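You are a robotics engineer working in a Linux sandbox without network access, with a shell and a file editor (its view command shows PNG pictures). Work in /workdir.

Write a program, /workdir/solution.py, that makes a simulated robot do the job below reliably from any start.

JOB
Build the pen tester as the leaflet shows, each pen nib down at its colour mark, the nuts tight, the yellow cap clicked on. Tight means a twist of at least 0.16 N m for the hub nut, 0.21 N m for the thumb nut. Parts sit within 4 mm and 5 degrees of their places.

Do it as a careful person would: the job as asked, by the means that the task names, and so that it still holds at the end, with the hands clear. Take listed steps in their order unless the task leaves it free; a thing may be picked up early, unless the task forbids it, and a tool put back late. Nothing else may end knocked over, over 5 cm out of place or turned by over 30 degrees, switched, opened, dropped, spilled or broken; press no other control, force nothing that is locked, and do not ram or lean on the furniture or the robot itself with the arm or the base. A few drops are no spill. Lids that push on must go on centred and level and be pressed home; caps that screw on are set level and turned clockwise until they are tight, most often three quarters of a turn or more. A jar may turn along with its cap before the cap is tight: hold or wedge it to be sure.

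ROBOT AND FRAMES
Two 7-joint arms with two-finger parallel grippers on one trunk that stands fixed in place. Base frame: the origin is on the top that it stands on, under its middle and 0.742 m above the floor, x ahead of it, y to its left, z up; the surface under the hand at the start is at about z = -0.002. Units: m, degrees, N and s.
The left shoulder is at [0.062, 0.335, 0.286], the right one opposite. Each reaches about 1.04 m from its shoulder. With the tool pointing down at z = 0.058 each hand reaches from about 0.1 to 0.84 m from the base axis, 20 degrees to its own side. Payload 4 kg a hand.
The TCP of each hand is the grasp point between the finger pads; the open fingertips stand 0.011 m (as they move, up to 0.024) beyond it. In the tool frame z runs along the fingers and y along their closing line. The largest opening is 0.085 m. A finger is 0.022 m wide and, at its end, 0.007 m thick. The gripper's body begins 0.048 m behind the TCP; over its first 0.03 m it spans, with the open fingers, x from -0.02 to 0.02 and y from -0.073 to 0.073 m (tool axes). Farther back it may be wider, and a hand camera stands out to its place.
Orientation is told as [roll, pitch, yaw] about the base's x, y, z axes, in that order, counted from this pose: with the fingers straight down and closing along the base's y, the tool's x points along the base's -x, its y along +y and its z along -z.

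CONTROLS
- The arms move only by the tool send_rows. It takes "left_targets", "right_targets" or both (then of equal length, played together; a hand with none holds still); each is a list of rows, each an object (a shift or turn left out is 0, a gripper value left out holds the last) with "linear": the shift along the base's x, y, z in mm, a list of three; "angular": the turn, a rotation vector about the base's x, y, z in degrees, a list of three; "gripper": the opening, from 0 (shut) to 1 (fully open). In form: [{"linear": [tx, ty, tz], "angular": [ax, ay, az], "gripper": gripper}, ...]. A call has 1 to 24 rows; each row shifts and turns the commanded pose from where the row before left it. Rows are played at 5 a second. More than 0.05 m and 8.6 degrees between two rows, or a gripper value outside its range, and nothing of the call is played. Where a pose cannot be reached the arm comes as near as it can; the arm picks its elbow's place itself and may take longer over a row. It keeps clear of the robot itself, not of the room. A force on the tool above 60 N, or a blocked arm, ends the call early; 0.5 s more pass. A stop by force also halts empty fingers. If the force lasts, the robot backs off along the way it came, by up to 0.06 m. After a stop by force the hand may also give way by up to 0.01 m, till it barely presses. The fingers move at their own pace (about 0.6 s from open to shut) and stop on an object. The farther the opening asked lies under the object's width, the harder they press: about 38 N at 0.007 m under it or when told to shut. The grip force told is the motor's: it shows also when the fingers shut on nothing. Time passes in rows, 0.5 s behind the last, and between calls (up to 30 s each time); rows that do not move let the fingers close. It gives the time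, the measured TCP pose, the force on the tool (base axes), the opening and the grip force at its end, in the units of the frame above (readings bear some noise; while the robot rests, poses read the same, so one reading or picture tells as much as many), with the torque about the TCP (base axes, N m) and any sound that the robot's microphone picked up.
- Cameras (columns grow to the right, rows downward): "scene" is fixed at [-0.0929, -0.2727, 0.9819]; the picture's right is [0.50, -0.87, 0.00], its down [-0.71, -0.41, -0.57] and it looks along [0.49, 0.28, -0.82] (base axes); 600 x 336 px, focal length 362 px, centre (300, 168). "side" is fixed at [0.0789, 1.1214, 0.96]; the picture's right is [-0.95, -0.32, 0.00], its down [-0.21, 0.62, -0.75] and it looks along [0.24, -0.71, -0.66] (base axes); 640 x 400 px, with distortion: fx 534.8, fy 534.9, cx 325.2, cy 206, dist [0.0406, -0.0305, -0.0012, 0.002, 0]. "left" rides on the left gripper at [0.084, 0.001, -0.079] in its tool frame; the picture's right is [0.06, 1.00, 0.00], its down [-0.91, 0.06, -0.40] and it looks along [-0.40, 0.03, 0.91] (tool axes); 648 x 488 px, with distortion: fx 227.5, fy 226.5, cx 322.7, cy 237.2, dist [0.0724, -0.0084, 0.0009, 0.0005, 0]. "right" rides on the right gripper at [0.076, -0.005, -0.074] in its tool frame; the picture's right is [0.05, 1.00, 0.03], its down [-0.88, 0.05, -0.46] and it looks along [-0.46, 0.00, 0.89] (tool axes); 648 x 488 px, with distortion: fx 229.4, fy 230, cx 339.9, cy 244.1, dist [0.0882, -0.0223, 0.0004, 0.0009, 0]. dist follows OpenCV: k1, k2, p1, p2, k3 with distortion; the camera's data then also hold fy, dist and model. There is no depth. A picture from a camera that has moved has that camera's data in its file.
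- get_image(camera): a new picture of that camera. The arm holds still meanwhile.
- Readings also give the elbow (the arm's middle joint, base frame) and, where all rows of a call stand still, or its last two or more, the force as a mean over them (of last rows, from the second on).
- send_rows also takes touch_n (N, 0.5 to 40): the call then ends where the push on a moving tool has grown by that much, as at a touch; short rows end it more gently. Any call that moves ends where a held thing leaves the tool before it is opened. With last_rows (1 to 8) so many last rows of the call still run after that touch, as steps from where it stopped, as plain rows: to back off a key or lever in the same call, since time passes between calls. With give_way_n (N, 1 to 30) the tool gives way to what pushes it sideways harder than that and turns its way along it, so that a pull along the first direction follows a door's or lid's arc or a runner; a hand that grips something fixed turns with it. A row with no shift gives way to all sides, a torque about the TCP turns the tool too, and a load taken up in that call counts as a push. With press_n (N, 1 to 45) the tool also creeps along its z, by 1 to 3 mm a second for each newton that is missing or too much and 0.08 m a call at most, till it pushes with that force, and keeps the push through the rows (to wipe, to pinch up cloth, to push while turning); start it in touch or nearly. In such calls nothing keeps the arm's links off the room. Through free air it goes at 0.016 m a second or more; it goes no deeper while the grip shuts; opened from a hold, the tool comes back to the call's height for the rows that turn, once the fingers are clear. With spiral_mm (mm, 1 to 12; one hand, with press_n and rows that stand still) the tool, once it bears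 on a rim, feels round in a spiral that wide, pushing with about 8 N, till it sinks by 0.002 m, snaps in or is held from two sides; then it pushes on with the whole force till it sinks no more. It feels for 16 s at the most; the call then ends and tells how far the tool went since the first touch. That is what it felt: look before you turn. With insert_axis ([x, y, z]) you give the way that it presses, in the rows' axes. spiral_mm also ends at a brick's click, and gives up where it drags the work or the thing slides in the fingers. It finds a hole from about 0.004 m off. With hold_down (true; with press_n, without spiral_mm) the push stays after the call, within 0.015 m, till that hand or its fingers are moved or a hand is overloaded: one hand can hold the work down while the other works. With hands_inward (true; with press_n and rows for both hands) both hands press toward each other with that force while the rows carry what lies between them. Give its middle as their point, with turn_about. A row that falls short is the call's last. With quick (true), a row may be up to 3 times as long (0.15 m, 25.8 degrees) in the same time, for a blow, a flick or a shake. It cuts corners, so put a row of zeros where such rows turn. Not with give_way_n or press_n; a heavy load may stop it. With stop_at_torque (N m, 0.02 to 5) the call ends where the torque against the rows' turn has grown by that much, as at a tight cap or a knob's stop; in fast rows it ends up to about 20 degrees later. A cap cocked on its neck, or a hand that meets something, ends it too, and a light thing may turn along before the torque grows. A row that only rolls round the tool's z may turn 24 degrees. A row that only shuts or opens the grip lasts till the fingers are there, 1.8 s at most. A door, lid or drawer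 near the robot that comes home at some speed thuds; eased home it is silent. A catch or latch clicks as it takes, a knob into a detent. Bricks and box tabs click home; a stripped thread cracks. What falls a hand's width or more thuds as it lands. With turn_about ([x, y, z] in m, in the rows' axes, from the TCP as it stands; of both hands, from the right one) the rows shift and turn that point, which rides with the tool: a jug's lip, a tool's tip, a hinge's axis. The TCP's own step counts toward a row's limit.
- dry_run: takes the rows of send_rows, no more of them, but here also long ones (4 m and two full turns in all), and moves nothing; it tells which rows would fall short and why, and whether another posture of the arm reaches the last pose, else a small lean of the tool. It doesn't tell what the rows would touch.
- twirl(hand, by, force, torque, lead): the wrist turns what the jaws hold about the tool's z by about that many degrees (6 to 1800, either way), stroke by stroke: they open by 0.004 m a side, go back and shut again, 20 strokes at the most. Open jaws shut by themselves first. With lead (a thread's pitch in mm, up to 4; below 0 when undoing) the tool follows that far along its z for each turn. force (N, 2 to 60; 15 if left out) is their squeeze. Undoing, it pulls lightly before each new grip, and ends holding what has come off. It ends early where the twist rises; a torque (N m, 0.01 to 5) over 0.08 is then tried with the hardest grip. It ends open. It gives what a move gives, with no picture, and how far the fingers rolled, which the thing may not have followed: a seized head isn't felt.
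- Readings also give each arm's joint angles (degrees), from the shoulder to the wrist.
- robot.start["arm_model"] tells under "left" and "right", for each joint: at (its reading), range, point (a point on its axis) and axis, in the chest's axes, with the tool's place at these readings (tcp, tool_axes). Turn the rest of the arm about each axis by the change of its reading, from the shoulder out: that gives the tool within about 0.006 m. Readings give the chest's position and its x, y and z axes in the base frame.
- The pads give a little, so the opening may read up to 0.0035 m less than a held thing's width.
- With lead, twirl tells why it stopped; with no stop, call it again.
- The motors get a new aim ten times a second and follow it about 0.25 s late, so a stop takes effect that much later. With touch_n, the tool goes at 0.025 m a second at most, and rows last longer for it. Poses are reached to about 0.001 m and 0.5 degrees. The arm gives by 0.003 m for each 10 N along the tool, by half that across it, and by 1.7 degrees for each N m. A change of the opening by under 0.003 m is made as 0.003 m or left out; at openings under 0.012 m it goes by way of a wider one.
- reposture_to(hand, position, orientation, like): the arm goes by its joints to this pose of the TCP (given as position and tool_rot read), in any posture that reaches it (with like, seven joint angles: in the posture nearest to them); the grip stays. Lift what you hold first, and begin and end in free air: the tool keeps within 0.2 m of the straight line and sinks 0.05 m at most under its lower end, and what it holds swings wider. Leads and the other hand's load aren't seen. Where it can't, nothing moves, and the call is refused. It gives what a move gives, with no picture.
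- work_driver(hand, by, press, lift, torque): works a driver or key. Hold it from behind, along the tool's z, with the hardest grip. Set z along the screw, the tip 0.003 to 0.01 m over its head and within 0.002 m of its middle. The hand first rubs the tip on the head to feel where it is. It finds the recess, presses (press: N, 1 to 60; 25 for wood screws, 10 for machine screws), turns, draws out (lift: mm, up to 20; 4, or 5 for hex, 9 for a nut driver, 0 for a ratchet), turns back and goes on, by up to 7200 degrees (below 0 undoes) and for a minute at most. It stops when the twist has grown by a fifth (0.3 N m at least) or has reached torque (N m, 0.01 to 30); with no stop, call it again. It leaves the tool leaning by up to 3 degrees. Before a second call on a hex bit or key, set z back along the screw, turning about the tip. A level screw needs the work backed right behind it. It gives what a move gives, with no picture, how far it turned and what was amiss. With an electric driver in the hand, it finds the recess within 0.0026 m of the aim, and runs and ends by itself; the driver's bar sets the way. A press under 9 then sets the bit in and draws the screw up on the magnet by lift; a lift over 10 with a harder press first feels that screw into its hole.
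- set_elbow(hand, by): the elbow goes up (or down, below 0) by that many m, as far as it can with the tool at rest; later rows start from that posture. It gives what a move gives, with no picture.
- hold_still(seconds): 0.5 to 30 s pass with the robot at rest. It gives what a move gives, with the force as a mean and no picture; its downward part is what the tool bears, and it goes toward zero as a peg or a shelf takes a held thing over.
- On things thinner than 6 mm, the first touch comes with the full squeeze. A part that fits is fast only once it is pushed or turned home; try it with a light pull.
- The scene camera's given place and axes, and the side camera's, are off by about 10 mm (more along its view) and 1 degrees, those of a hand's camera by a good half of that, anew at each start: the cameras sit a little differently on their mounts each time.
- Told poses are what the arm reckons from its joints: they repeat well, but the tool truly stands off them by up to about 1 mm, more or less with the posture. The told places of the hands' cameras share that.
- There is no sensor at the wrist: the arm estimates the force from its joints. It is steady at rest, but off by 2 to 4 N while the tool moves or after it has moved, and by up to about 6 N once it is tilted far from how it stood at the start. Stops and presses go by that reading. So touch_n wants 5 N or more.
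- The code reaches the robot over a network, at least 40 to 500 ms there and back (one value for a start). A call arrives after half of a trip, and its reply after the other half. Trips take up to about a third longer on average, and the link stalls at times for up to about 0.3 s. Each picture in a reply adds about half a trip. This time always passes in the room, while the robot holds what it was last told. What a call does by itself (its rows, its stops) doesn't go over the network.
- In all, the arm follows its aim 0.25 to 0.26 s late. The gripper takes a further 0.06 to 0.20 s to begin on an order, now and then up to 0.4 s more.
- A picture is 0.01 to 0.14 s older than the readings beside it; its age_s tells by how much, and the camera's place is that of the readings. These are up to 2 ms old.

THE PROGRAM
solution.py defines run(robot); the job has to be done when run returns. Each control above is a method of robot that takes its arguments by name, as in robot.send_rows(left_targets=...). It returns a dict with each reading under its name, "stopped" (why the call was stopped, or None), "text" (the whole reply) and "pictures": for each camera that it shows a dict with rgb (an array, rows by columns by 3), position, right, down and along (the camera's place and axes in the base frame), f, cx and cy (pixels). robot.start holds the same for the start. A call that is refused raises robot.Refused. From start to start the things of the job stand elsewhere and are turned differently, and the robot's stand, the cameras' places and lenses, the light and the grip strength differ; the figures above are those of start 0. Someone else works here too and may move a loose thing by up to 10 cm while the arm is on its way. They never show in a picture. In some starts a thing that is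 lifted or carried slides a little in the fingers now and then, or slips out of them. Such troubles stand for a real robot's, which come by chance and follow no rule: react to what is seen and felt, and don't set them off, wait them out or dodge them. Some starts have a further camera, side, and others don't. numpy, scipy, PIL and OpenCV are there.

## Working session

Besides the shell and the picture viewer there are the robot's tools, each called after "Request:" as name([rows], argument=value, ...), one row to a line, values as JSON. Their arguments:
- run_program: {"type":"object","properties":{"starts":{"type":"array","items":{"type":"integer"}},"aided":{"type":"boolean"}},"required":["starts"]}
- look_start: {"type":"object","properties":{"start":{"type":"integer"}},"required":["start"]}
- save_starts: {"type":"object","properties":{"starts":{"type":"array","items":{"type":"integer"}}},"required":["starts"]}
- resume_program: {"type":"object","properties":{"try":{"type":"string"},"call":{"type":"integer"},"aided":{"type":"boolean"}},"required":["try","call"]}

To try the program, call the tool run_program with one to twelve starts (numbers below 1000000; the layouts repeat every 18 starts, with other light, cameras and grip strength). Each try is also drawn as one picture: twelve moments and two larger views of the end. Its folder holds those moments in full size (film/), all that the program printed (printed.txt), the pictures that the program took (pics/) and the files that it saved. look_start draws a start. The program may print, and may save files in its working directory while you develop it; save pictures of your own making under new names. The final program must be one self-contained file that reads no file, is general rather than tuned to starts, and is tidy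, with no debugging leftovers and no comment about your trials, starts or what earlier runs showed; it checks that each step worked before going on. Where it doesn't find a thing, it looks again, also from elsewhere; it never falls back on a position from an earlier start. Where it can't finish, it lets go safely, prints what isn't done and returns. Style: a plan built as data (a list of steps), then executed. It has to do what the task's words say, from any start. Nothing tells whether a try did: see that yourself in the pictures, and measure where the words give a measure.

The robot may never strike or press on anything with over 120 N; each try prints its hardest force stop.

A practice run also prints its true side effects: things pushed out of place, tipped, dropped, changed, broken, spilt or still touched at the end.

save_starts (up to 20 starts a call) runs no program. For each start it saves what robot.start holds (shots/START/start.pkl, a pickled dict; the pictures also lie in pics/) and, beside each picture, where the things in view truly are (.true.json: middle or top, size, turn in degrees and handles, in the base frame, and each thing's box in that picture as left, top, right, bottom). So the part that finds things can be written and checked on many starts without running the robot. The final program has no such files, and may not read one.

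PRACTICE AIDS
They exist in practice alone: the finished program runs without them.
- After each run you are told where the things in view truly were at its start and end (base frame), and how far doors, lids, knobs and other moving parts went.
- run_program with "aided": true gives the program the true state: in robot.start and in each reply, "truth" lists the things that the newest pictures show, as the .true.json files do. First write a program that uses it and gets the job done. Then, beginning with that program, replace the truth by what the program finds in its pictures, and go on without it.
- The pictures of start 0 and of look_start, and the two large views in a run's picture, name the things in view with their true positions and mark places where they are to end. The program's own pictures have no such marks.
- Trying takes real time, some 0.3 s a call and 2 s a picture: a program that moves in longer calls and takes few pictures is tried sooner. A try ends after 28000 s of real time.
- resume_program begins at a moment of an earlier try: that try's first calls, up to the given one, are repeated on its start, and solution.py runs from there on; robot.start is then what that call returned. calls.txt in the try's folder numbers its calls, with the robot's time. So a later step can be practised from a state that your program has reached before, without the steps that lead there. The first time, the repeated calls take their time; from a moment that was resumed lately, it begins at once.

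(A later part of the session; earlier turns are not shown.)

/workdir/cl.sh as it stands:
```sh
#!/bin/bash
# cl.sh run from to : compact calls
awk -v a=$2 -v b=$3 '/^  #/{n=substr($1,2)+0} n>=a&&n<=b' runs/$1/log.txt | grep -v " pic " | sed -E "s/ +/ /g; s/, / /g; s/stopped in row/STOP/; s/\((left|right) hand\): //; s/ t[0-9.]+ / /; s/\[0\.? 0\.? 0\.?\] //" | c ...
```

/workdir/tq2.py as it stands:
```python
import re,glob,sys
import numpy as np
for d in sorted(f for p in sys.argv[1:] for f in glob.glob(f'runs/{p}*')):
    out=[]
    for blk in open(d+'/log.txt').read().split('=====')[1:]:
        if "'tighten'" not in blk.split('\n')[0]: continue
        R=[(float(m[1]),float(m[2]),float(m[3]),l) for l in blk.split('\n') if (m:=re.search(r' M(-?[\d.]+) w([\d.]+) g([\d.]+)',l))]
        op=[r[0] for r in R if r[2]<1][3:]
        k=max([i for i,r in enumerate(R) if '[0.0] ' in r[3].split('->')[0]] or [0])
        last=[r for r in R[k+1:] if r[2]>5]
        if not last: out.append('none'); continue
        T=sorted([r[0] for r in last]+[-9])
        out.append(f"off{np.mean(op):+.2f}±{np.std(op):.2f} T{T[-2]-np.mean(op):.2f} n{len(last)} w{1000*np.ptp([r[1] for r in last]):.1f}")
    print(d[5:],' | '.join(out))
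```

```bash
cd /workdir && ls && cat mk.sh && cat final.py && wc -l src/*.py && cat fin3.py | head -60
```

```text
after.py
cache
cap.py
cl.sh
ed.py
elb.py
ep.py
exp
fake.py
fin.py
fin2.py
fin3.py
final.py
gr.py
lib.py
lv.py
mk.sh
mont.py
o1.txt
o2.txt
p1.py
p2.py
p3.py
p4.py
p5.py
p6.py
pens.py
pics
res.py
runs
shots
show.py
slips.py
sm.py
solution.py
src
start0
t.py
t2.py
t20.py
t21.py
t22.py
t23.py
t24.py
t25.py
t26.py
t27.py
t28.py
t3.py
t30.py
t31.py
t4.py
t40.py
t41.py
t42.py
t43.py
t44.py
t45.py
t46.py
t47.py
t48.py
t49.py
t5.py
t50.py
t51.py
t52.py
t53.py
t54.py
t55.py
t56.py
t57.py
t58.py
t59.py
t6.py
t60.py
t61.py
t62.py
t7.py
t8.py
tmp.py
tq.py
tq2.py
tr.py
tri0.py
view
yaw.py
#!/bin/bash
cd /workdir; cat src/[0-9]*.py "$@" src/dev.py > solution.py; python3 -m py_compile solution.py; rm -rf __pycache__
import glob,py_compile
parts=['\n'.join(l for l in open(f).read().split('\n') if not l.endswith('# DEV')).strip('\n') for f in sorted(glob.glob('/workdir/src/[0-9]*.py'))]
open('/workdir/solution.py','w').write('\n\n\n'.join(parts)+'\n')
compile(open('/workdir/solution.py').read(),'solution.py','exec')
    85 src/00_head.py
   175 src/10_geometry.py
   281 src/20_vision.py
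   272 src/30_arm.py
   299 src/35_part.py
   193 src/40_bench.py
   159 src/45_search.py
   167 src/50_crew.py
   223 src/55_handling.py
   267 src/60_builder.py
    41 src/70_plan.py
    97 src/dev.py
  2259 total
"""end offsets (mm, kit axes) against a base pose fitted to the truth"""
from lib import *
ALL=[]
for d in sys.argv[1:]:
    R=Run(d); B=R.state(1e9).bench; T={}
    for (place,kind),p in B.built.items():
        x=dict(PINS).get(place) or (min((x for x,_ in BRIDGE_HOLES),key=lambda x:np.linalg.norm((B.at(x,0)-p.top)[:2])),0)
        for n in R.ns[::-1]:
            t=[t for t in R.log[n][2].get('truth') or [] if NAME.get(t['name'])==kind and np.linalg.norm(t['centre']-p.middle)<0.018]
            if t: T[place,kind]=(np.array(x[:2]),1000*((t[0]['centre']-B.at(*x[:2]))@B.axes)[:2],t[0]['tilt']); break
    W={'cap':2,'plate':1.2,'bearing':1,'wheel':1,'pillar':1}
    A=np.concatenate([W[k]*np.array([[1,0,-x[1]],[0,1,x[0]]]) for (_,k),(x,o,_) in T.items() if k in W]); b=np.concatenate([W[k]*o for (_,k),(x,o,_) in T.items() if k in W])
    c=np.linalg.lstsq(A,b)[0]; off={k:o-np.array([[1,0,-x[1]],[0,1,x[0]]])@c for k,(x,o,_) in T.items()}
    f=lambda k:'%4.1f,%4.1f'%tuple(off[k]) if k in off else '-'
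    ws=[np.linalg.norm(off[k]) for k in off if k[1]=='weight']; ALL+=ws
    if ws: print(d[:3]+d[9:].rjust(5),'base %.1f'%np.hypot(*c[:2]),'bri',f(('spindle','bridge')),*('| '+f((c+' mark','bush'))+' '+f((c+' mark','weight')) for c in PEN_COLOURS),'max %.1f'%max(ws))
print(np.percentile(ALL,[10,50,90,97,100]).round(1))
```

```bash
cd /workdir && ./mk.sh && cat src/70_plan.py src/60_builder.py
```

```text
# ---------------------------------------------------------------------------
# The plan, in the leaflet's order
# ---------------------------------------------------------------------------

Step = namedtuple("Step", "action part place", defaults=(None, None))
STUDS = ("left stud", "right stud")
PLAN = [
    Step("survey"),
    Step("fit", "bearing", "spindle"),
    Step("fit", "wheel", "shaft"),
    Step("fit", "plate", "spindle"),
    Step("fit", "cap", "shaft"),
    Step("click", "cap", "shaft"),
    Step("fit", "hub nut", "spindle"),
    Step("tighten", "hub nut", "spindle"),
    *(Step("fit", "pillar", stud) for stud in STUDS),
    Step("fit", "bridge", "spindle"),
    *(Step(action, "thumb nut", stud) for stud in STUDS for action in ("fit", "tighten")),
    Step("read_marks"),
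    *(Step("fit", "bush", f"{colour} mark") for colour in PEN_COLOURS),
    *(Step("fit", f"{colour} pen", f"{colour} mark") for colour in PEN_COLOURS),
    *(Step("fit", "weight", f"{colour} mark") for colour in PEN_COLOURS),
    Step("withdraw"),
]


def describe(step):
    return " ".join(filter(None, (step.action.replace("_", " "), step.part, step.place and f"at the {step.place}")))


def run(robot):
    builder = Builder(robot)
    builder, first = restore(builder)  # DEV
    for number, step in enumerate(PLAN):
        if number < first: continue  # DEV
        if not builder.carry_out(step):
            builder.carry_out(PLAN[-1])
            print("Not done: " + "; ".join(map(describe, PLAN[number:-1] or [step])))
            return
    print("The pen tester is built.")
    tell("BUILT")  # DEV
# ---------------------------------------------------------------------------
# The steps of the job
# ---------------------------------------------------------------------------

class Builder(Handler):
    """Each step ends with a check and raises Setback if it did not work."""

    def survey(self):
        """Find the bench, the base and all the parts."""
        views = self.look_round(np.array([0.29, 0.17, 0.51]) + 0.01 * self.variety(3))
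        bench = self.bench = Bench(views)
        self.headroom, close = 0.16, []
        views += self.tour(bench.free_cells(), 0.33)
        for x, y, _ in sorted(PINS.values()):
            close += self.tour(bench.at(x, y, 0.1)[None], 0.17, close)
        calibrate(views + close)
        bench.measure_base(close)
        print('   base0', bench.origin, bearing(bench.axes[:, 0]), bench.scale)  # DEV
        bench.measure_base(close, self.feel_base())
        print('   base', bench.origin, bearing(bench.axes[:, 0]), bench.scale, bench.level, [arm.camera_fix for arm in self.arms])  # DEV
        bench.missing = [Part(step.part, bench.scale, bench.origin) for step in PLAN if step.action == "fit"]
        find_parts(bench, views + close, False)
        self.search(views + close, [(0, 0.33), (np.inf, 0.3), (np.inf, 0.24)])

    def feel_base(self):
        """The height of the base's top, from a touch with the closed fingertips."""
        poses = np.concatenate([pose_for(self.bench.at(x, 0, 0.012), tip_depth(0) * UP, np.arange(0, 360, 15))
                                for x in (-0.05, 0.05)])
        gaps = np.array([self.gaps(arm, poses, hand_balls(0), self.bench.solids()) for arm in self.arms])
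        arm = self.send_either(shifted(poses, 0.17 * UP), np.where(gaps > 0.01, 0, np.inf), 0.0)
        above = arm.pose
        arm.line(shifted(above, -0.17 * UP), 0.025)
        arm.line(shifted(above, -0.186 * UP), 0.004, touch_n=6)
        arm.press(6)
        height = arm.position[2] - tip_depth(0)
        arm.glide(above, 0.025)
        if abs(height - self.bench.origin[2]) > 0.006:
            raise Setback("the base was not felt where it was seen")
        return height

    def search(self, views, rounds):
        """Look for the missing parts in rounds of (how far about their last places, from what distance)."""
        bench = self.bench
        tester = Grid(bench.origin, BASE_SIZE[:2] / 2, 0.03, bench.axes).cells(bench.origin[2] + 0.025)
        for reach, distance in itertools.takewhile(lambda _: bench.missing, rounds):
            self.headroom = max(part.height for part in bench.missing) + 0.01
            cells = np.concatenate([bench.free_cells(), tester.reshape(-1, 3)])
            away = np.min([np.linalg.norm((cells - part.top)[:, :2], axis=1) for part in bench.missing], 0)
            for _ in range(1 if reach == np.inf else 2):
                views += self.tour(cells[away < reach], distance, views)
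            for doubtful in find_parts(bench, views, True)[:len(bench.missing) + 2]:
                if any(part.name == doubtful.name for part in bench.missing):
                    print('   DOUBT', doubtful.name)  # DEV
                    close = self.tour(doubtful.middle[None], 0.17, views)
                    close += self.tour(doubtful.middle[None], 0.17, views + close)
                    find_parts(bench, close, True, 0.75 * SURE if (reach, distance) == rounds[-1] else SURE)
                    views += close
        self.headroom = 0.0
        bench.loose = [self.right_way_round(part) if part.lies and len(part.blind_bore) else part
                       for part in bench.loose]

    def right_way_round(self, part):
        """Look at both ends of a lying part to see which one has the bore."""
        views = []
        for side in (-1, 1):
            with contextlib.suppress(Setback):
                views.append(self.look_at(part.middle, 0.17, UP + 1.2 * side * part.axes[:, 2]))
        return part.flipped() if part.reversed_in(views) else part

    def empty_hands(self):
        """Put down what a hand still holds, or note that it has been dropped."""
        for arm in self.arms:
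            if arm.held and arm.spans(arm.held.width):
                self.set_aside(arm)
            elif arm.held:
                self.bench.missing.append(arm.to_room(arm.held))
                arm.let_go(arm.held.width)

    def fit(self, name, place):
        """Bring a part to its place on the tester."""
        bench, mouth = self.bench, self.bench.mouth(place)
        seat = Part(name, bench.scale, [*mouth.top[:2], bench.origin[2]], bench.axes)
        seat = bench.seat = seat.moved((seat.shape.seat * bench.scale + seat.shape.proud) * UP)
        for moves in range(9):
            if any(part.name == name for part in bench.missing):
                self.search([], [(0.1, 0.24), (0.25, 0.28), (np.inf, 0.33), (np.inf, 0.27)])
            if any(part.name == name for part in bench.missing):
                raise Impasse(f"the {name} was not found")
            parts = sorted((part for part in bench.loose if part.name == name),
                           key=lambda part: bench.base().distance(part.middle))
            parts = [part for part in parts if np.linalg.norm(part.top - seat.top) < 0.02] or parts
            # A leaning pen is set upright as its weight goes on, and the weight is put on anew if that fails.
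            leeway = {"pen": 0.014, "weight": 0.003 + 0.0005 * moves}.get(seat.kind, 0.005)
            if any(bench.accept(part, place, leeway) for part in parts):
                return
            move = next(filter(None, (self.next_move(part, seat) for part in parts)), None)
            if not move and parts[0].lies and self.roll_clear(parts[0]):
                continue
            if not move:
                # Something else may have been taken for the part, so the next try looks for it anew.
                bench.missing.append(parts[0])
                raise Impasse(f"no hand can get at the {name}")
            print('   MOVE', move.arm.hand, move.start.hand_poses(move.grip)[move.first], round(move.start.lean), move.goal.hand_poses(move.grip)[move.last], round(move.goal.lean))  # DEV
            self.pick(move)
            placed = self.put(move.arm, move.goal, move.last, mouth if move.goal is seat else None)
            bench.loose.append(placed)
            if move.goal is seat:
                seen = self.look_after(move.arm, placed, 0.0035 + seat.shape.sway, 0.004 + seat.shape.proud)
                if not seen:
                    bench.lose(placed)
                    raise Setback(f"the {name} does not sit at its place")
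                bench.loose[-1] = seen
        raise Setback(f"the {name} did not get to its place")

    def look_after(self, arm, part, reach, rise):
        """The part that the hand has just left, or None if it is not there. In doubt, it is seen from the side too."""
        views = [arm.picture()]
        with contextlib.suppress(Setback):
            views.append(self.peek(arm, arm.pose, part))
        seen = self.locate(part, views, reach, rise)
        if not seen or seen.top[2] > part.top[2] + 0.0025:
            with contextlib.suppress(Setback):
                views.append(self.look_at(part.top, 0.15, UP - 2 * self.bench.axes[:, 1], views))
                seen = self.locate(part, views, reach, rise)
        return seen

    def over(self, part, wanted):
        """Bring a hand over a fitted part, with room to twist by up to `wanted` degrees.

        Returns the hand, the part as it is seen from there and the yaws that the hand can go through.
        """
        held, twists, options = part.by_sides(0), np.arange(-120.0, 121.0, 10.0), []
        for arm in self.arms:
            yaws = bearing(part.top - SHOULDER[arm.hand]) + 180 + twists
            poses = pose_for(part.top, held.top, yaws)
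            strain = self.strain(arm, part, poses, held.width) + 2 * (arm is not self.active)
            widest = 1.7 * elbow_room(arm.hand, poses, self.room()) / ELBOW_STRAY
            options += [(strain[a:b + 1].max() + 10 * max(1, wanted / (yaws[b] - yaws[a]))
                         + abs(wrap((yaws[a] + yaws[b]) / 2 - arm.pose[3])) / 200, arm, yaws[a:b + 1])
                        for a, b in itertools.combinations(range(len(yaws)), 2) if yaws[b] - yaws[a] < widest]
        cost, arm, yaws = min(options, key=lambda option: option[0])
        if cost == np.inf:
            raise Setback(f"no hand can get at the {part.name}")
        self.use(arm)
        view = self.peek(arm, pose_for(part.top + APPROACH * UP, held.top, yaws.mean()), part, 2 * part.radius + PLAY)
        part = self.locate(part, [view], 0.003) or part
        self.travel(arm, [pose_for(part.top + APPROACH * UP, held.top, yaws.mean())])
        arm.raise_elbow(self.room(), 0.02)
        return arm, self.locate(part, [view, arm.picture()], 0.002, part.shape.proud) or part, yaws

    def check_home(self, arm, part, place):
        """Look whether a nut or the cap has gone all the way down."""
        home = part.moved((self.bench.at(0, 0, part.shape.seat) - part.top) * UP)
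        seen = self.look_after(arm, home, 0.002, part.shape.proud + 0.001)
        if seen and abs(seen.top[2] - home.top[2]) < 0.0035:
            self.bench.built[place, part.kind] = home
        else:
            raise Setback(f"the {part.name} is not all the way down")

    def click(self, name, place):
        """Press on the cap with the closed fingertips, harder and harder till it is heard or felt to snap."""
        def snapped():
            return any("snap" in sound for either in self.arms for sound in either.heard)

        arm, cap, yaws = self.over(self.bench.built[place, name], 10)
        above, heights = arm.pose, []
        arm.set_opening(0.0)
        arm.line(pose_for(cap.top - 0.002 * UP, [0, 0, tip_depth(0)], yaws.mean()), 0.004, touch_n=6)
        for force in (6, 18, 27, 36, 45):
            arm.press(force)
            heights.append(arm.position[2])
            if snapped():
                break
        arm.glide(above)
        arm.set_opening(2 * cap.radius + PLAY)
        print('   cap', (1000 * (np.array(heights) - heights[0])).round(1))  # DEV
        if not snapped() and np.ptp(heights) < 0.0012 and self.tries < 2:
            raise Setback("the cap did not click")
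        self.check_home(arm, cap, place)

    def tighten(self, name, place):
        """Run a nut down its thread stroke by stroke, then twist it till it resists well over the asked torque."""
        arm, nut, yaws = self.over(self.bench.built[place, name], 240)
        width, yaw, idle_torques = 2 * nut.radius, yaws.mean(), []
        if not arm.line(pose_for(nut.top, nut.by_sides(0).top, yaw), 0.005, touch_n=10):
            arm.line(shifted(arm.pose, 0.002 * UP))
        lowest = arm.pose[2] + self.bench.at(0, 0, nut.shape.seat)[2] - nut.top[2]

        def twist(to, pitch=0.0):
            nonlocal yaw
            end = [*nut.top[:2], max(lowest, arm.pose[2] + pitch * (to - yaw) / 360), to, 0]
            poses, yaw = np.linspace([*arm.pose[:3], yaw, 0], end, math.ceil(abs(to - yaw) / 10 - 0.01) + 1), to
            if not arm.play(poses[1:]):
                raise Setback(f"the hand was stopped while it turned the {name}")

        def holds_fast():
            """Whether the torque gets high, or the nut stands while its corners work the hardest grip apart."""
            arm.set_opening(0.0)
            torques, openings = [0.0, 0.0], [arm.opening]
            while yaw > max(yaws[0], yaws[-1] - 60) and sorted(torques)[-2] < AMPLE_TORQUE:
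                twist(yaw - 3)
                torques.append(arm.read("moment")[2] - np.mean(idle_torques))
                openings.append(arm.opening)
            return sorted(torques)[-2] >= (TIGHT_TORQUE[name] if np.ptp(openings) > 0.00045 else AMPLE_TORQUE)

        try:
            for _ in range(math.ceil((3 + (arm.pose[2] - lowest) / THREAD_PITCH) * 360 / np.ptp(yaws))):
                idle_torques.append(arm.read("moment")[2])
                twist(yaws[-1])
                idle_torques.append(arm.read("moment")[2])
                arm.set_opening(width - 0.0045)
                if not arm.spans(width):
                    raise Setback(f"the fingers did not get hold of the {name}")
                if arm.pose[2] < lowest + 0.0002 and holds_fast():
                    break
                twist(yaws[0], pitch=THREAD_PITCH)
                arm.set_opening(width + 0.008)
            else:
                raise Setback(f"the {name} did not get tight")
        finally:
            arm.let_go(width)
        self.check_home(arm, nut, place)

    def read_marks(self):
        """Read from the side of the bridge which hole is marked for which pen."""
        bench, bridge = self.bench, self.bench.built["spindle", "bridge"]
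        holes = [Part("hole", bench.scale, bridge.top + x * bench.scale * bridge.axes[:, 0])
                 for x, _ in BRIDGE_HOLES[1:4]]
        front = -bridge.axes[:, 1]
        patch = np.array(list(itertools.product(np.linspace(-0.006, 0.006, 5), [0], (-0.002, 0, 0.002))))
        marks = [hole.top + bridge.radius * front - bridge.height / 2 * UP + patch @ bridge.axes.T for hole in holes]
        views, shares = [], np.zeros((3, 3))
        for number in 2 * (1, 0, 2):
            if shares[:, number].max() < 0.5:
                view = self.look_at(marks[number].mean(0), 0.17, UP + 1.3 * front + 0.2 * self.variety(3), views)
                views.append(view)
                shares = np.maximum(shares, [[(colour_is(view.tones(mark), colour) & view.shows(mark)
                                               & (unit(view.eye - mark) @ front > 0.3)).mean() for mark in marks]
                                             for colour in PEN_COLOURS])
                print('   marks', shares.round(2).tolist(), [view.tones(mark).mean(0).round(2) for mark in marks])  # DEV
        order = max(itertools.permutations(range(3)), key=lambda order: shares[range(3), order].sum())
        if (shares[range(3), order] > 0.25).sum() < 2:
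            raise Setback("the colour marks could not be read")
        bench.places.update({f"{colour} mark": holes[n] for colour, n in zip(PEN_COLOURS, order)})

    def withdraw(self):
        """Take both hands away from the work."""
        if self.active:
            self.use(self.other(self.active))

    def carry_out(self, step):
        """Try a step till its check passes. False if it never does."""
        impasses, self.dead_ends = 0, []
        for self.tries in range(12):
            try:
                print('=====', step, 'try', self.tries, 'call', REC.n)  # DEV
                if checkpoint(self, step): return True  # DEV
                self.empty_hands()
                getattr(self, step.action)(*filter(None, step[1:]))
                return True
            except (Setback, ValueError, IndexError, cv2.error) as setback:
                print(f"{describe(step)}: {setback}")
                tell(f"#{REC.n} {describe(step)}: {setback}", setback)  # DEV
                impasses += isinstance(setback, Impasse)
                if impasses == 2:
                    break
        return False
```

Request:
run_program(starts=[1044,1045,1046,1047,1048,1049], aided=true)

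```text
start 1044: the program ran to its end; ended at 1679 s after 751 calls; force stops 0; side effects: none; picture: runs/032_start1044/film.png
truly, at the start (base frame, m): drive wheel middle [0.336, -0.368, 0.011], turned -31.0 degrees; thrust bearing middle [0.119, 0.151, 0.004], turned -176.0 degrees; test plate middle [0.376, 0.463, 0.01], turned -101.0 degrees; pillar middle [0.505, 0.193, 0.034], turned -71.0 degrees; pillar middle [0.4, -0.375, 0.034], turned -108.0 degrees; pen bridge middle [0.183, -0.106, 0.004], turned 77.0 degrees; guide bush middle [0.341, -0.142, 0.014], turned -175.0 degrees; test pen middle [0.552, 0.435, 0.069], turned -104.0 degrees; pen weight middle [0.432, -0.29, 0.01], turned 49.0 degrees; guide bush middle [0.283, -0.193, 0.014], turned 103.0 degrees; test pen middle [0.539, 0.384, 0.069], turned -104.0 degrees; pen weight middle [0.272, -0.12, 0.01], turned 172.0 degrees; guide bush middle [0.691, 0.347, 0.014], turned 107.0 degrees; test pen middle [0.561, 0.487, 0.069], turned -104.0 degrees; pen weight middle [0.538, 0.219, 0.01], turned -175.0 degrees; shaft cap middle [0.216, 0.178, 0.006], turned -28.0 degrees
truly, at the end (base frame, m): drive wheel middle [0.277, 0.089, 0.044], turned 55.0 degrees; thrust bearing middle [0.361, 0.153, 0.037], turned 170.0 degrees; test plate middle [0.361, 0.152, 0.055], turned 154.0 degrees; pillar middle [0.39, 0.269, 0.068], turned -75.0 degrees; pillar middle [0.332, 0.036, 0.068], turned -103.0 degrees; pen bridge middle [0.362, 0.152, 0.109], turned -104.0 degrees; guide bush middle [0.347, 0.097, 0.108], turned -129.0 degrees; test pen middle [0.379, 0.225, 0.115], turned -116.0 degrees; pen weight middle [0.378, 0.227, 0.179], turned 25.0 degrees; guide bush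 middle [0.371, 0.189, 0.108], turned 151.0 degrees; test pen middle [0.37, 0.189, 0.115], turned -151.0 degrees; pen weight middle [0.369, 0.19, 0.179], turned -112.0 degrees; guide bush middle [0.38, 0.225, 0.108], turned 121.0 degrees; test pen middle [0.347, 0.097, 0.115], turned 159.0 degrees; pen weight middle [0.346, 0.095, 0.179], turned -179.0 degrees; shaft cap middle [0.277, 0.089, 0.065], turned -31.0 degrees
#180 fit cap at the shaft: the cap is the other way round
#584 fit bush at the blue mark: the bush is no longer where it was
BUILT
real 1683 cpu 124

start 1045: the program ran to its end; ended at 1524 s after 769 calls; force stops 0; side effects: none; picture: runs/032_start1045/film.png
truly, at the start (base frame, m): drive wheel middle [0.363, 0.503, 0.01], turned -149.0 degrees; thrust bearing middle [0.307, 0.066, 0.003], turned -165.0 degrees; test plate middle [0.222, 0.506, 0.009], turned 26.0 degrees; pillar middle [0.238, -0.166, 0.034], turned -133.0 degrees; pillar middle [0.595, -0.049, 0.034], turned -169.0 degrees; pen bridge middle [0.125, 0.096, 0.003], turned -96.0 degrees; guide bush middle [0.194, 0.711, 0.014], turned 60.0 degrees; test pen middle [0.418, 0.582, 0.07], turned -88.0 degrees; pen weight middle [0.182, 0.289, 0.009], turned 97.0 degrees; guide bush middle [0.601, -0.116, 0.014], turned -75.0 degrees; test pen middle [0.419, 0.528, 0.07], turned -88.0 degrees; pen weight middle [0.249, 0.051, 0.009], turned -81.0 degrees; guide bush middle [0.466, -0.236, 0.014], turned 149.0 degrees; test pen middle [0.416, 0.636, 0.07], turned -88.0 degrees; pen weight middle [0.388, -0.073, 0.009], turned -83.0 degrees; shaft cap middle [0.119, -0.129, 0.005], turned 93.0 degrees
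truly, at the end (base frame, m): drive wheel middle [0.244, 0.175, 0.045], turned 144.0 degrees; thrust bearing middle [0.311, 0.261, 0.038], turned -134.0 degrees; test plate middle [0.311, 0.261, 0.055], turned -23.0 degrees; pillar middle [0.314, 0.138, 0.069], turned -61.0 degrees; pillar middle [0.308, 0.384, 0.069], turned -67.0 degrees; pen bridge middle [0.311, 0.261, 0.112], turned -89.0 degrees; guide bush middle [0.311, 0.3, 0.111], turned -73.0 degrees; test pen middle [0.309, 0.337, 0.117], turned -119.0 degrees; pen weight middle [0.315, 0.2, 0.183], turned 99.0 degrees; guide bush middle [0.313, 0.203, 0.111], turned 5.0 degrees; test pen middle [0.311, 0.3, 0.117], turned -159.0 degrees; pen weight middle [0.313, 0.301, 0.183], turned 59.0 degrees; guide bush middle [0.309, 0.337, 0.111], turned 108.0 degrees; test pen middle [0.313, 0.202, 0.117], turned 161.0 degrees; pen weight middle [0.309, 0.335, 0.183], turned 8.0 degrees; shaft cap middle [0.244, 0.174, 0.066], turned 154.0 degrees
BUILT
real 1559 cpu 82

start 1046: the program ran to its end; ended at 1420 s after 694 calls; force stops 0; side effects: none; picture: runs/032_start1046/film.png
truly, at the start (base frame, m): drive wheel middle [0.461, 0.003, 0.012], turned -7.0 degrees; thrust bearing middle [0.427, -0.138, 0.005], turned 96.0 degrees; test plate middle [0.111, 0.517, 0.011], turned -120.0 degrees; pillar middle [0.34, 0.105, 0.038], turned -3.0 degrees; pillar middle [0.44, 0.154, 0.038], turned -34.0 degrees; pen bridge middle [0.206, 0.005, 0.005], turned -98.0 degrees; guide bush middle [0.322, -0.083, 0.016], turned -111.0 degrees; test pen middle [0.468, 0.623, 0.078], turned -94.0 degrees; pen weight middle [0.178, 0.236, 0.011], turned 39.0 degrees; guide bush middle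 [0.572, 0.632, 0.016], turned -80.0 degrees; test pen middle [0.467, 0.563, 0.078], turned -94.0 degrees; pen weight middle [0.323, 0.554, 0.011], turned -17.0 degrees; guide bush middle [0.454, 0.842, 0.016], turned 123.0 degrees; test pen middle [0.472, 0.682, 0.078], turned -94.0 degrees; pen weight middle [0.103, -0.037, 0.011], turned 28.0 degrees; shaft cap middle [0.335, 0.044, 0.007], turned -107.0 degrees
truly, at the end (base frame, m): drive wheel middle [0.248, 0.225, 0.05], turned 19.0 degrees; thrust bearing middle [0.331, 0.312, 0.042], turned 142.0 degrees; test plate middle [0.331, 0.312, 0.062], turned 176.0 degrees; pillar middle [0.321, 0.178, 0.076], turned 12.0 degrees; pillar middle [0.341, 0.447, 0.076], turned -19.0 degrees; pen bridge middle [0.331, 0.312, 0.123], turned -94.0 degrees; guide bush middle [0.334, 0.355, 0.122], turned -35.0 degrees; test pen middle [0.337, 0.396, 0.129], turned -150.0 degrees; pen weight middle [0.324, 0.247, 0.201], turned -5.0 degrees; guide bush middle [0.326, 0.249, 0.122], turned -95.0 degrees; test pen middle [0.334, 0.355, 0.129], turned -140.0 degrees; pen weight middle [0.334, 0.356, 0.201], turned -51.0 degrees; guide bush middle [0.337, 0.396, 0.122], turned 45.0 degrees; test pen middle [0.326, 0.248, 0.129], turned -100.0 degrees; pen weight middle [0.336, 0.397, 0.201], turned 114.0 degrees; shaft cap middle [0.248, 0.226, 0.073], turned -71.0 degrees
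BUILT
real 1441 cpu 81

start 1047: the program ran to its end; ended at 1674 s after 808 calls; force stops 0; side effects: none; picture: runs/032_start1047/film.png
truly, at the start (base frame, m): drive wheel middle [0.324, 0.025, 0.01], turned -153.0 degrees; thrust bearing middle [0.39, -0.021, 0.003], turned -128.0 degrees; test plate middle [0.229, 0.521, 0.009], turned 43.0 degrees; pillar middle [0.448, 0.015, 0.037], turned 69.0 degrees; pillar middle [0.288, 0.063, 0.037], turned 157.0 degrees; pen bridge middle [0.168, 0.008, 0.003], turned -94.0 degrees; guide bush middle [0.497, 0.674, 0.015], turned -78.0 degrees; test pen middle [0.458, 0.57, 0.076], turned -92.0 degrees; pen weight middle [0.163, 0.213, 0.009], turned 79.0 degrees; guide bush middle [0.306, 0.804, 0.015], turned -106.0 degrees; test pen middle [0.455, 0.511, 0.076], turned -92.0 degrees; pen weight middle [-0.002, 0.104, 0.009], turned 150.0 degrees; guide bush middle [0.306, -0.228, 0.015], turned 48.0 degrees; test pen middle [0.46, 0.629, 0.076], turned -92.0 degrees; pen weight middle [0.055, 0.6, 0.009], turned 101.0 degrees; shaft cap middle [0.476, 0.191, 0.005], turned 130.0 degrees
truly, at the end (base frame, m): drive wheel middle [0.247, 0.166, 0.048], turned -156.0 degrees; thrust bearing middle [0.327, 0.255, 0.041], turned -139.0 degrees; test plate middle [0.327, 0.255, 0.06], turned -10.0 degrees; pillar middle [0.321, 0.121, 0.075], turned 56.0 degrees; pillar middle [0.333, 0.39, 0.075], turned -167.0 degrees; pen bridge middle [0.327, 0.255, 0.121], turned -93.0 degrees; guide bush middle [0.324, 0.192, 0.12], turned 101.0 degrees; test pen middle [0.331, 0.34, 0.128], turned -125.0 degrees; pen weight middle [0.322, 0.191, 0.199], turned 38.0 degrees; guide bush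 middle [0.331, 0.34, 0.12], turned 176.0 degrees; test pen middle [0.329, 0.298, 0.128], turned -137.0 degrees; pen weight middle [0.329, 0.295, 0.199], turned 7.0 degrees; guide bush middle [0.329, 0.298, 0.12], turned 77.0 degrees; test pen middle [0.324, 0.191, 0.128], turned 172.0 degrees; pen weight middle [0.33, 0.342, 0.199], turned 80.0 degrees; shaft cap middle [0.248, 0.166, 0.072], turned 119.0 degrees
#526 fit bush at the green mark: the bush slipped out of the fingers
#560 fit bush at the green mark: the bush is no longer where it was
BUILT
real 1718 cpu 123

start 1048: the program ran to its end; ended at 1551 s after 823 calls; force stops 0; side effects: none; picture: runs/032_start1048/film.png
truly, at the start (base frame, m): drive wheel middle [0.552, 0.447, 0.009], turned 89.0 degrees; thrust bearing middle [0.558, -0.218, 0.002], turned 138.0 degrees; test plate middle [0.113, 0.174, 0.008], turned -74.0 degrees; pillar middle [0.484, -0.093, 0.033], turned 80.0 degrees; pillar middle [0.527, -0.497, 0.033], turned -168.0 degrees; pen bridge middle [0.317, -0.334, 0.002], turned -81.0 degrees; guide bush middle [0.483, -0.397, 0.013], turned 162.0 degrees; test pen middle [0.405, 0.321, 0.069], turned -79.0 degrees; pen weight middle [0.176, -0.234, 0.008], turned -138.0 degrees; guide bush middle [0.136, 0.378, 0.013], turned 45.0 degrees; test pen middle [0.415, 0.268, 0.069], turned -79.0 degrees; pen weight middle [0.659, -0.363, 0.008], turned 146.0 degrees; guide bush middle [0.543, -0.321, 0.013], turned -55.0 degrees; test pen middle [0.394, 0.373, 0.069], turned -79.0 degrees; pen weight middle [0.242, 0.27, 0.008], turned 95.0 degrees; shaft cap middle [0.45, -0.241, 0.004], turned 157.0 degrees
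truly, at the end (base frame, m): drive wheel middle [0.303, -0.109, 0.043], turned 20.0 degrees; thrust bearing middle [0.355, -0.014, 0.037], turned 160.0 degrees; test plate middle [0.354, -0.014, 0.054], turned -143.0 degrees; pillar middle [0.33, 0.106, 0.067], turned 42.0 degrees; pillar middle [0.378, -0.134, 0.067], turned -98.0 degrees; pen bridge middle [0.354, -0.014, 0.11], turned -79.0 degrees; guide bush middle [0.347, 0.025, 0.109], turned 171.0 degrees; test pen middle [0.34, 0.061, 0.115], turned -157.0 degrees; pen weight middle [0.363, -0.071, 0.181], turned -96.0 degrees; guide bush middle [0.34, 0.061, 0.109], turned -5.0 degrees; test pen middle [0.346, 0.024, 0.115], turned -138.0 degrees; pen weight middle [0.341, 0.063, 0.18], turned 179.0 degrees; guide bush middle [0.365, -0.071, 0.109], turned -55.0 degrees; test pen middle [0.365, -0.071, 0.115], turned 160.0 degrees; pen weight middle [0.346, 0.023, 0.181], turned 86.0 degrees; shaft cap middle [0.304, -0.11, 0.065], turned -161.0 degrees
#173 fit cap at the shaft: the cap is the other way round
#662 fit bush at the red mark: the arm was stopped on its way
BUILT
real 1604 cpu 95

start 1049: the program ran to its end; ended at 1609 s after 805 calls; force stops 0; side effects: none; picture: runs/032_start1049/film.png
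truly, at the start (base frame, m): drive wheel middle [0.045, -0.098, 0.013], turned 20.0 degrees; thrust bearing middle [0.362, -0.127, 0.006], turned 1.0 degrees; test plate middle [0.244, 0.419, 0.012], turned -53.0 degrees; pillar middle [0.465, -0.176, 0.038], turned 146.0 degrees; pillar middle [0.412, -0.333, 0.038], turned -152.0 degrees; pen bridge middle [0.197, -0.263, 0.006], turned -85.0 degrees; guide bush middle [-0.001, 0.459, 0.017], turned -16.0 degrees; test pen middle [0.393, 0.415, 0.076], turned -85.0 degrees; pen weight middle [0.222, 0.554, 0.012], turned 88.0 degrees; guide bush middle [0.448, 0.029, 0.017], turned 100.0 degrees; test pen middle [0.398, 0.358, 0.076], turned -85.0 degrees; pen weight middle [0.327, -0.235, 0.012], turned 117.0 degrees; guide bush middle [0.153, 0.146, 0.017], turned -125.0 degrees; test pen middle [0.388, 0.472, 0.076], turned -85.0 degrees; pen weight middle [0.128, 0.217, 0.012], turned -48.0 degrees; shaft cap middle [0.267, -0.217, 0.008], turned -99.0 degrees
truly, at the end (base frame, m): drive wheel middle [0.243, -0.008, 0.049], turned 5.0 degrees; test plate middle [0.307, 0.088, 0.061], turned -130.0 degrees; pillar middle [0.296, 0.217, 0.075], turned -109.0 degrees; pillar middle [0.319, -0.042, 0.075], turned -138.0 degrees; pen bridge middle [0.307, 0.088, 0.12], turned -85.0 degrees; guide bush middle [0.301, 0.168, 0.119], turned -11.0 degrees; test pen middle [0.301, 0.168, 0.126], turned -112.0 degrees; pen weight middle [0.3, 0.166, 0.195], turned -38.0 degrees; guide bush middle [0.313, 0.027, 0.119], turned 133.0 degrees; test pen middle [0.304, 0.129, 0.126], turned -172.0 degrees; pen weight middle [0.303, 0.127, 0.195], turned 142.0 degrees; guide bush middle [0.304, 0.129, 0.119], turned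 -157.0 degrees; test pen middle [0.313, 0.028, 0.126], turned 128.0 degrees; pen weight middle [0.312, 0.028, 0.195], turned -72.0 degrees; shaft cap middle [0.243, -0.007, 0.072], turned -92.0 degrees; hub nut middle [0.307, 0.088, 0.081], turned -99.0 degrees
BUILT
real 1673 cpu 123
```

```bash
cd /workdir && python3 fin3.py $(cd runs; ls -d 032_*) 2>&1 | tail -8; python3 tq2.py 032 2>&1 | tail -8; ./cl.sh 032_start1048 655 668 220
```

```text
032 1044 base 0.2 bri  0.6, 0.7 |  1.1,-0.6  3.2,-1.0 |  0.8, 0.5  0.4,-1.6 |  0.2, 0.6 -1.3,-1.8 max 3.4
032 1045 base 0.7 bri -0.2, 0.2 | -0.2, 0.8  2.8, 2.7 |  0.2, 1.1 -0.7, 3.1 |  0.6,-0.0  2.6,-0.1 max 3.9
032 1046 base 1.4 bri  0.4, 0.3 | -0.1, 0.3  2.0,-1.6 |  0.5,-0.1 -0.5,-0.2 |  0.5,-0.4 -0.5,-1.4 max 2.6
032 1047 base 1.4 bri  0.3,-0.0 | -0.2,-0.2  0.9,-2.1 |  0.3, 0.1  3.3, 0.2 | -0.8, 0.2 -2.8,-0.9 max 3.3
032 1048 base 0.3 bri  0.1,-0.3 |  0.4,-0.7  0.0,-2.6 | -0.3, 0.5  1.4,-0.9 |  0.2, 0.6 -1.6, 2.0 max 2.6
032 1049 base 0.5 bri  0.0,-0.3 |  0.0, 0.3 -1.0,-0.6 |  0.4, 0.3  2.3,-0.9 |  0.8, 0.7  2.7,-0.5 max 2.7
[1.4 2.5 3.3 3.7 3.9]
032_start1044 off-0.14±0.08 T0.53 n3 w0.5 | off-0.04±0.07 T0.55 n2 w0.0 | off-0.03±0.05 T0.43 n5 w1.0
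032_start1045 off+0.04±0.06 T0.42 n9 w1.3 | off+0.12±0.11 T0.34 n20 w1.0 | off+0.06±0.09 T0.46 n14 w1.0
032_start1046 off+0.07±0.06 T0.63 n2 w0.6 | off+0.06±0.05 T0.56 n7 w0.6 | off-0.05±0.08 T0.57 n2 w0.0
032_start1047 off-0.15±0.10 T0.52 n5 w0.8 | off-0.09±0.10 T0.51 n7 w0.8 | off-0.11±0.10 T0.48 n5 w0.4
032_start1048 off+0.02±0.10 T0.55 n2 w0.0 | off+0.03±0.09 T0.42 n16 w0.0 | off+0.17±0.08 T0.41 n20 w0.8
032_start1049 off+0.02±0.06 T0.48 n5 w1.1 | off-0.00±0.05 T0.44 n11 w0.7 | off-0.06±0.07 T0.47 n3 w0.3
 #655 r 20 [-202.8 423.5 -103.5] [43.4] -> [0.1594 0.3696 0.1062] [0.2 -25.2 160.0] F[0.3 -0.3 -0.2] M0.22 w0.0437 g0.1 q[69 67 -7 36 -19 77 -88] 
 locate bush [-0.7 -0.2 0. ] 0.72
 #657 r 4 [ -0.7 -0.2 -30. ] -> [0.1577 0.3689 0.0762] [0.2 -25.2 160.0] F[0.0 -0.8 -1.2] M0.23 w0.0437 g0.1 q[69 68 -7 38 -19 74 -86] 
 locate bush [-0.7 0.2 0. ] 0.67
 #659 r 8 [-15.9 5.8 -36.2] {'touch_n': 10} -> [0.1417 0.3757 0.0396] [0.2 -25.2 160.0] F[0.7 -1.4 0.0] M0.24 w0.0437 g0.1 q[70 71 -7 39 -19 70 -86] 
 #660 r 1 [0.0] -> [0.1419 0.3745 0.0401] [0.1 -25.2 160.0] F[0.9 -0.8 -0.3] M0.21 w0.0293 g36.2 q[70 71 -7 40 -19 70 -86] 
 #661 r 2 [ 0. 0. 12.] -> [0.1416 0.3748 0.0511] [0.2 -25.1 160.0] F[0.5 -1.5 -2.3] M-0.01 w0.0293 g36.1 q[70 70 -7 39 -19 71 -87] 
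 #662 r 8 [ 0. -204.1 0.4] -> [0.1431 0.3549 0.0524] [0.2 -25.1 162.8] F[1.4 -1.0 -1.2] M0.12 w0.0293 g36.8 q[69 68 -8 44 -19 70 -83] ["right hand out of reach approached as far as the arm can: row 3 (row 3: the arm woul
fit bush at the red mark: the arm was stopped on its way
===== Step(action='fit' part='bush' place='red mark') try 1 call 662
 #663 r 2 [ 0. 0. 12.] -> [0.1428 0.3546 0.064] [-0.3 -25.1 163.0] F[0.7 -2.1 -3.2] M-0.12 w0.0293 g37.4 q[69 66 -8 45 -19 70 -83] 
 #664 r 8 [ 72.7 37.8 -12.2] -> [0.2157 0.3933 0.0523] [0.0 -25.2 120.1] F[-0.3 -1.0 -1.6] M0.22 w0.0293 g36.7 q[70 62 1 56 -27 48 -114] 
 grip ('TRUE' [0.3 0.3 -0.3] 0)
 #666 r 2 [ 0. 0. -7.] -> [0.2153 0.3929 0.0451] [0.0 -25.2 120.2] F[0.5 -0.6 -0.7] M0.43 w0.0293 g37.2 q[70 63 1 57 -27 47 -113] 
 #667 r 3 [ 0.5 -0.2 -6.9] {'touch_n': 8} -> [0.2166 0.3932 0.0402] [-0.2 -25.2 119.7] F[0.8 -0.8 2.5] M0.28 w0.0293 g37.0 q[70 63 1 57 -28 46 -113] 
 short -0.0
 #668 r 1 [39.4] -> [0.2162 0.3926 0.0378] [-0.1 -25.2 119.8] F[1.3 -0.7 -1.3] M0.2 w0.0402 g0.1 q[70 63 1 57 -28 46 -113] 
```

```bash
cd /workdir && python3 final.py && wc solution.py && grep -n "print(\|DEV\|truth\|open(\|tell(\|REC\b\|pickle\|imwrite" solution.py; grep -n -i "#.*\(start\|trial\|run \|earlier\)" solution.py; awk 'length>120' solution.py | wc -l; python3 -m pyflakes solution.py 2>&1 | head; sed -n 1,90p solution.py
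```

```text
  2153  13389 115124 solution.py
2109:                print(f"{describe(step)}: {setback}")
2151:            print("Not done: " + "; ".join(map(describe, PLAN[number:-1] or [step])))
2153:    print("The pen tester is built.")
45:# The depths of lines that run round a part's side.
1643:# A part goes from `start` to `goal` in one grip; `first` and `last` number the hand's poses there.
0
python3.13: No module named pyflakes
"""Build the write-out pen tester with a two-armed robot."""
import contextlib
import functools
import itertools
import math
from collections import namedtuple

import cv2
import numpy as np
from scipy import fft
from scipy.optimize import least_squares
from scipy.spatial.transform import Rotation

UP = np.array([0.0, 0.0, 1.0])

# ---------------------------------------------------------------------------
# The kit, in metres at its nominal size; the true size is measured on the base.
# ---------------------------------------------------------------------------

# body: (radius, depth of its lower end) for each round section from the top down;
# top, bottom: radii of the circles seen on those faces; grip: how far down the fingers go;
# seat: the height of its top over the base once it is fitted; proud: how much higher it rests at first;
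# sway: how far it may lean aside there.
Kind = namedtuple("Kind", "body top bottom colour grip seat proud sway", defaults=(0.0, 0.0, 0.0, 0.0))
KINDS = {
    "bearing": Kind(((0.018, 0.012),), (0.018, 0.0061), (0.018, 0.0061), "pale", 0.0095, 0.012),
    "wheel": Kind(((0.020, 0.026),), (0.0151, 0.0054), (0.0151, 0.0054), "black", 0.018, 0.026),
    "plate": Kind(((0.016, 0.0185), (0.090, 0.024)), (0.0157, 0.0059), (0.090,), "pale", 0.015, 0.036),
    "cap": Kind(((0.009, 0.016),), (0.0078,), (0.009, 0.0045), "yellow", 0.011, 0.0432, 0.0018),
    "hub nut": Kind(((0.0158, 0.014),), (0.0158, 0.005), (0.0158, 0.005), "red", 0.0105, 0.050, 0.0075),
    "pillar": Kind(((0.012, 0.075),), (0.0119, 0.0061), (0.0119, 0.0061), "pale", 0.026, 0.075),
    "bridge": Kind(((0.022, 0.012),), (), (), "pale", 0.0095, 0.087),
    "thumb nut": Kind(((0.0148, 0.014),), (0.0147, 0.005), (0.0147, 0.005), "black", 0.0105, 0.101, 0.0075),
    "bush": Kind(((0.015, 0.010), (0.011, 0.034)), (0.0146, 0.009), (0.0105, 0.0085), "pale", 0.008, 0.097),
    "pen": Kind(((0.0079, 0.1075), (0.006, 0.124), (0.003, 0.138)), (0.0072,), (), "pale", 0.026, 0.156, 0.0, 0.009),
    "weight": Kind(((0.014, 0.024),), (0.0131,), (0.014, 0.009), "yellow", 0.018, 0.1655, 0.0, 0.006),
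    "shaft": Kind(((0.004, 0.008),), (0.0029,), (), "pale"),
    "stud": Kind(((0.004, 0.0155),), (0.0029,), (), "pale"),
    "hub": Kind(((0.016, 0.002),), (0.0157, 0.0059), (), "pale"),
    "hole": Kind(((0.0119, 0.002),), (0.0119,), (), "pale"),
}
# Further circles that show from above: (radius, depth).
LEDGES = {"plate": ((0.090, 0.0185),), "pen": ((0.0079, 0.0053),), "shaft": ((0.004, 0.0012),),
          "stud": ((0.004, 0.0012), (0.005, 0.0155))}
# The depths of lines that run round a part's side.
BANDS = {"bearing": (0.0046, 0.0074)}
PEN_COLOURS = ("green", "blue", "red")
BARREL = (0.005, 0.104)  # the depths between which a pen shows its colour
BASE_SIZE = np.array([0.2987, 0.1987, 0.035])
# Pins on the base, whose y runs toward the leaflet: x, y and the tip's height over the base.
PINS = {"spindle": (0.0, 0.0, 0.0487), "shaft": (0.0862, -0.0698, 0.0359),
        "left stud": (-0.125, 0.0, 0.1003), "right stud": (0.125, 0.0, 0.1003)}
RACK_HALVES = ((0.088, 0.023, 0.052), (0.112, 0.012, 0.007))
RACK_FLOOR = 0.0045
THREAD_PITCH = 0.00125
TIGHT_TORQUE = {"hub nut": 0.16, "thumb nut": 0.21}
AMPLE_TORQUE = 0.42
BRIDGE_LENGTH = 0.286
BRIDGE_HOLES = ((-0.125, 0.0059), (-0.078, 0.0119), (-0.040, 0.0119), (0.059, 0.0119), (0.125, 0.0059))

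# The robot (m, degrees).
SIDE = {"left": 1.0, "right": -1.0}
SHOULDER = {hand: np.array([0.06, 0.33 * side, 0.2856]) for hand, side in SIDE.items()}
UPPER_ARM, FOREARM, WRIST_TO_TCP, KNUCKLE = 0.4208, 0.3143, 0.3095, 0.0571
JOINT_LOW = np.array([-165, -120, -90, 22, -88, 14, -168])  # a straight wrist would flip over
JOINT_HIGH = np.array([165, 120, 90, 143.5, 88, 114, 168])
ELBOW_STRAY = 0.00135  # how far the elbow swings out for each degree that the arm or the hand turns
FULL_OPENING = 0.085
TOOL_DOWN = np.diag([-1.0, 1.0, -1.0])
CAMERA = np.array([0.08, 0.0, -0.077])
PAD = 0.011
TRAVEL_GAP = 0.025
FLIP_ROOM = np.array([0.28])  # how far the hand may swing out while a flipped wrist is turned back
APPROACH = 0.04
HOVER = 0.012
PLAY = 0.014

TONES = np.array([[1 / 3, 1, 0.5], [1 / 3, -1, 0.5], [1 / 3, 0, -1]], np.float32)
# Brightness, redness and yellowness against the table.
COLOURS = {"pale": (-0.1, -0.04, -0.12), "black": (-1.1, -0.04, -0.15), "yellow": (-0.4, 0.14, 0.7),
           "red": (-0.55, 0.62, 0.45), "green": (-0.55, -0.5, 0.0), "blue": (-0.5, -0.15, -0.87),
           "teal": (-0.6, -0.3, -0.45)}
SURE = 0.33  # the likeness over which a part counts as found


# ---------------------------------------------------------------------------
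# Geometry. A pose is [x, y, z, yaw, tilt]: the TCP's place, the hand's turn
# about the vertical and its lean about the closing line (camera up if > 0).
# ---------------------------------------------------------------------------
```

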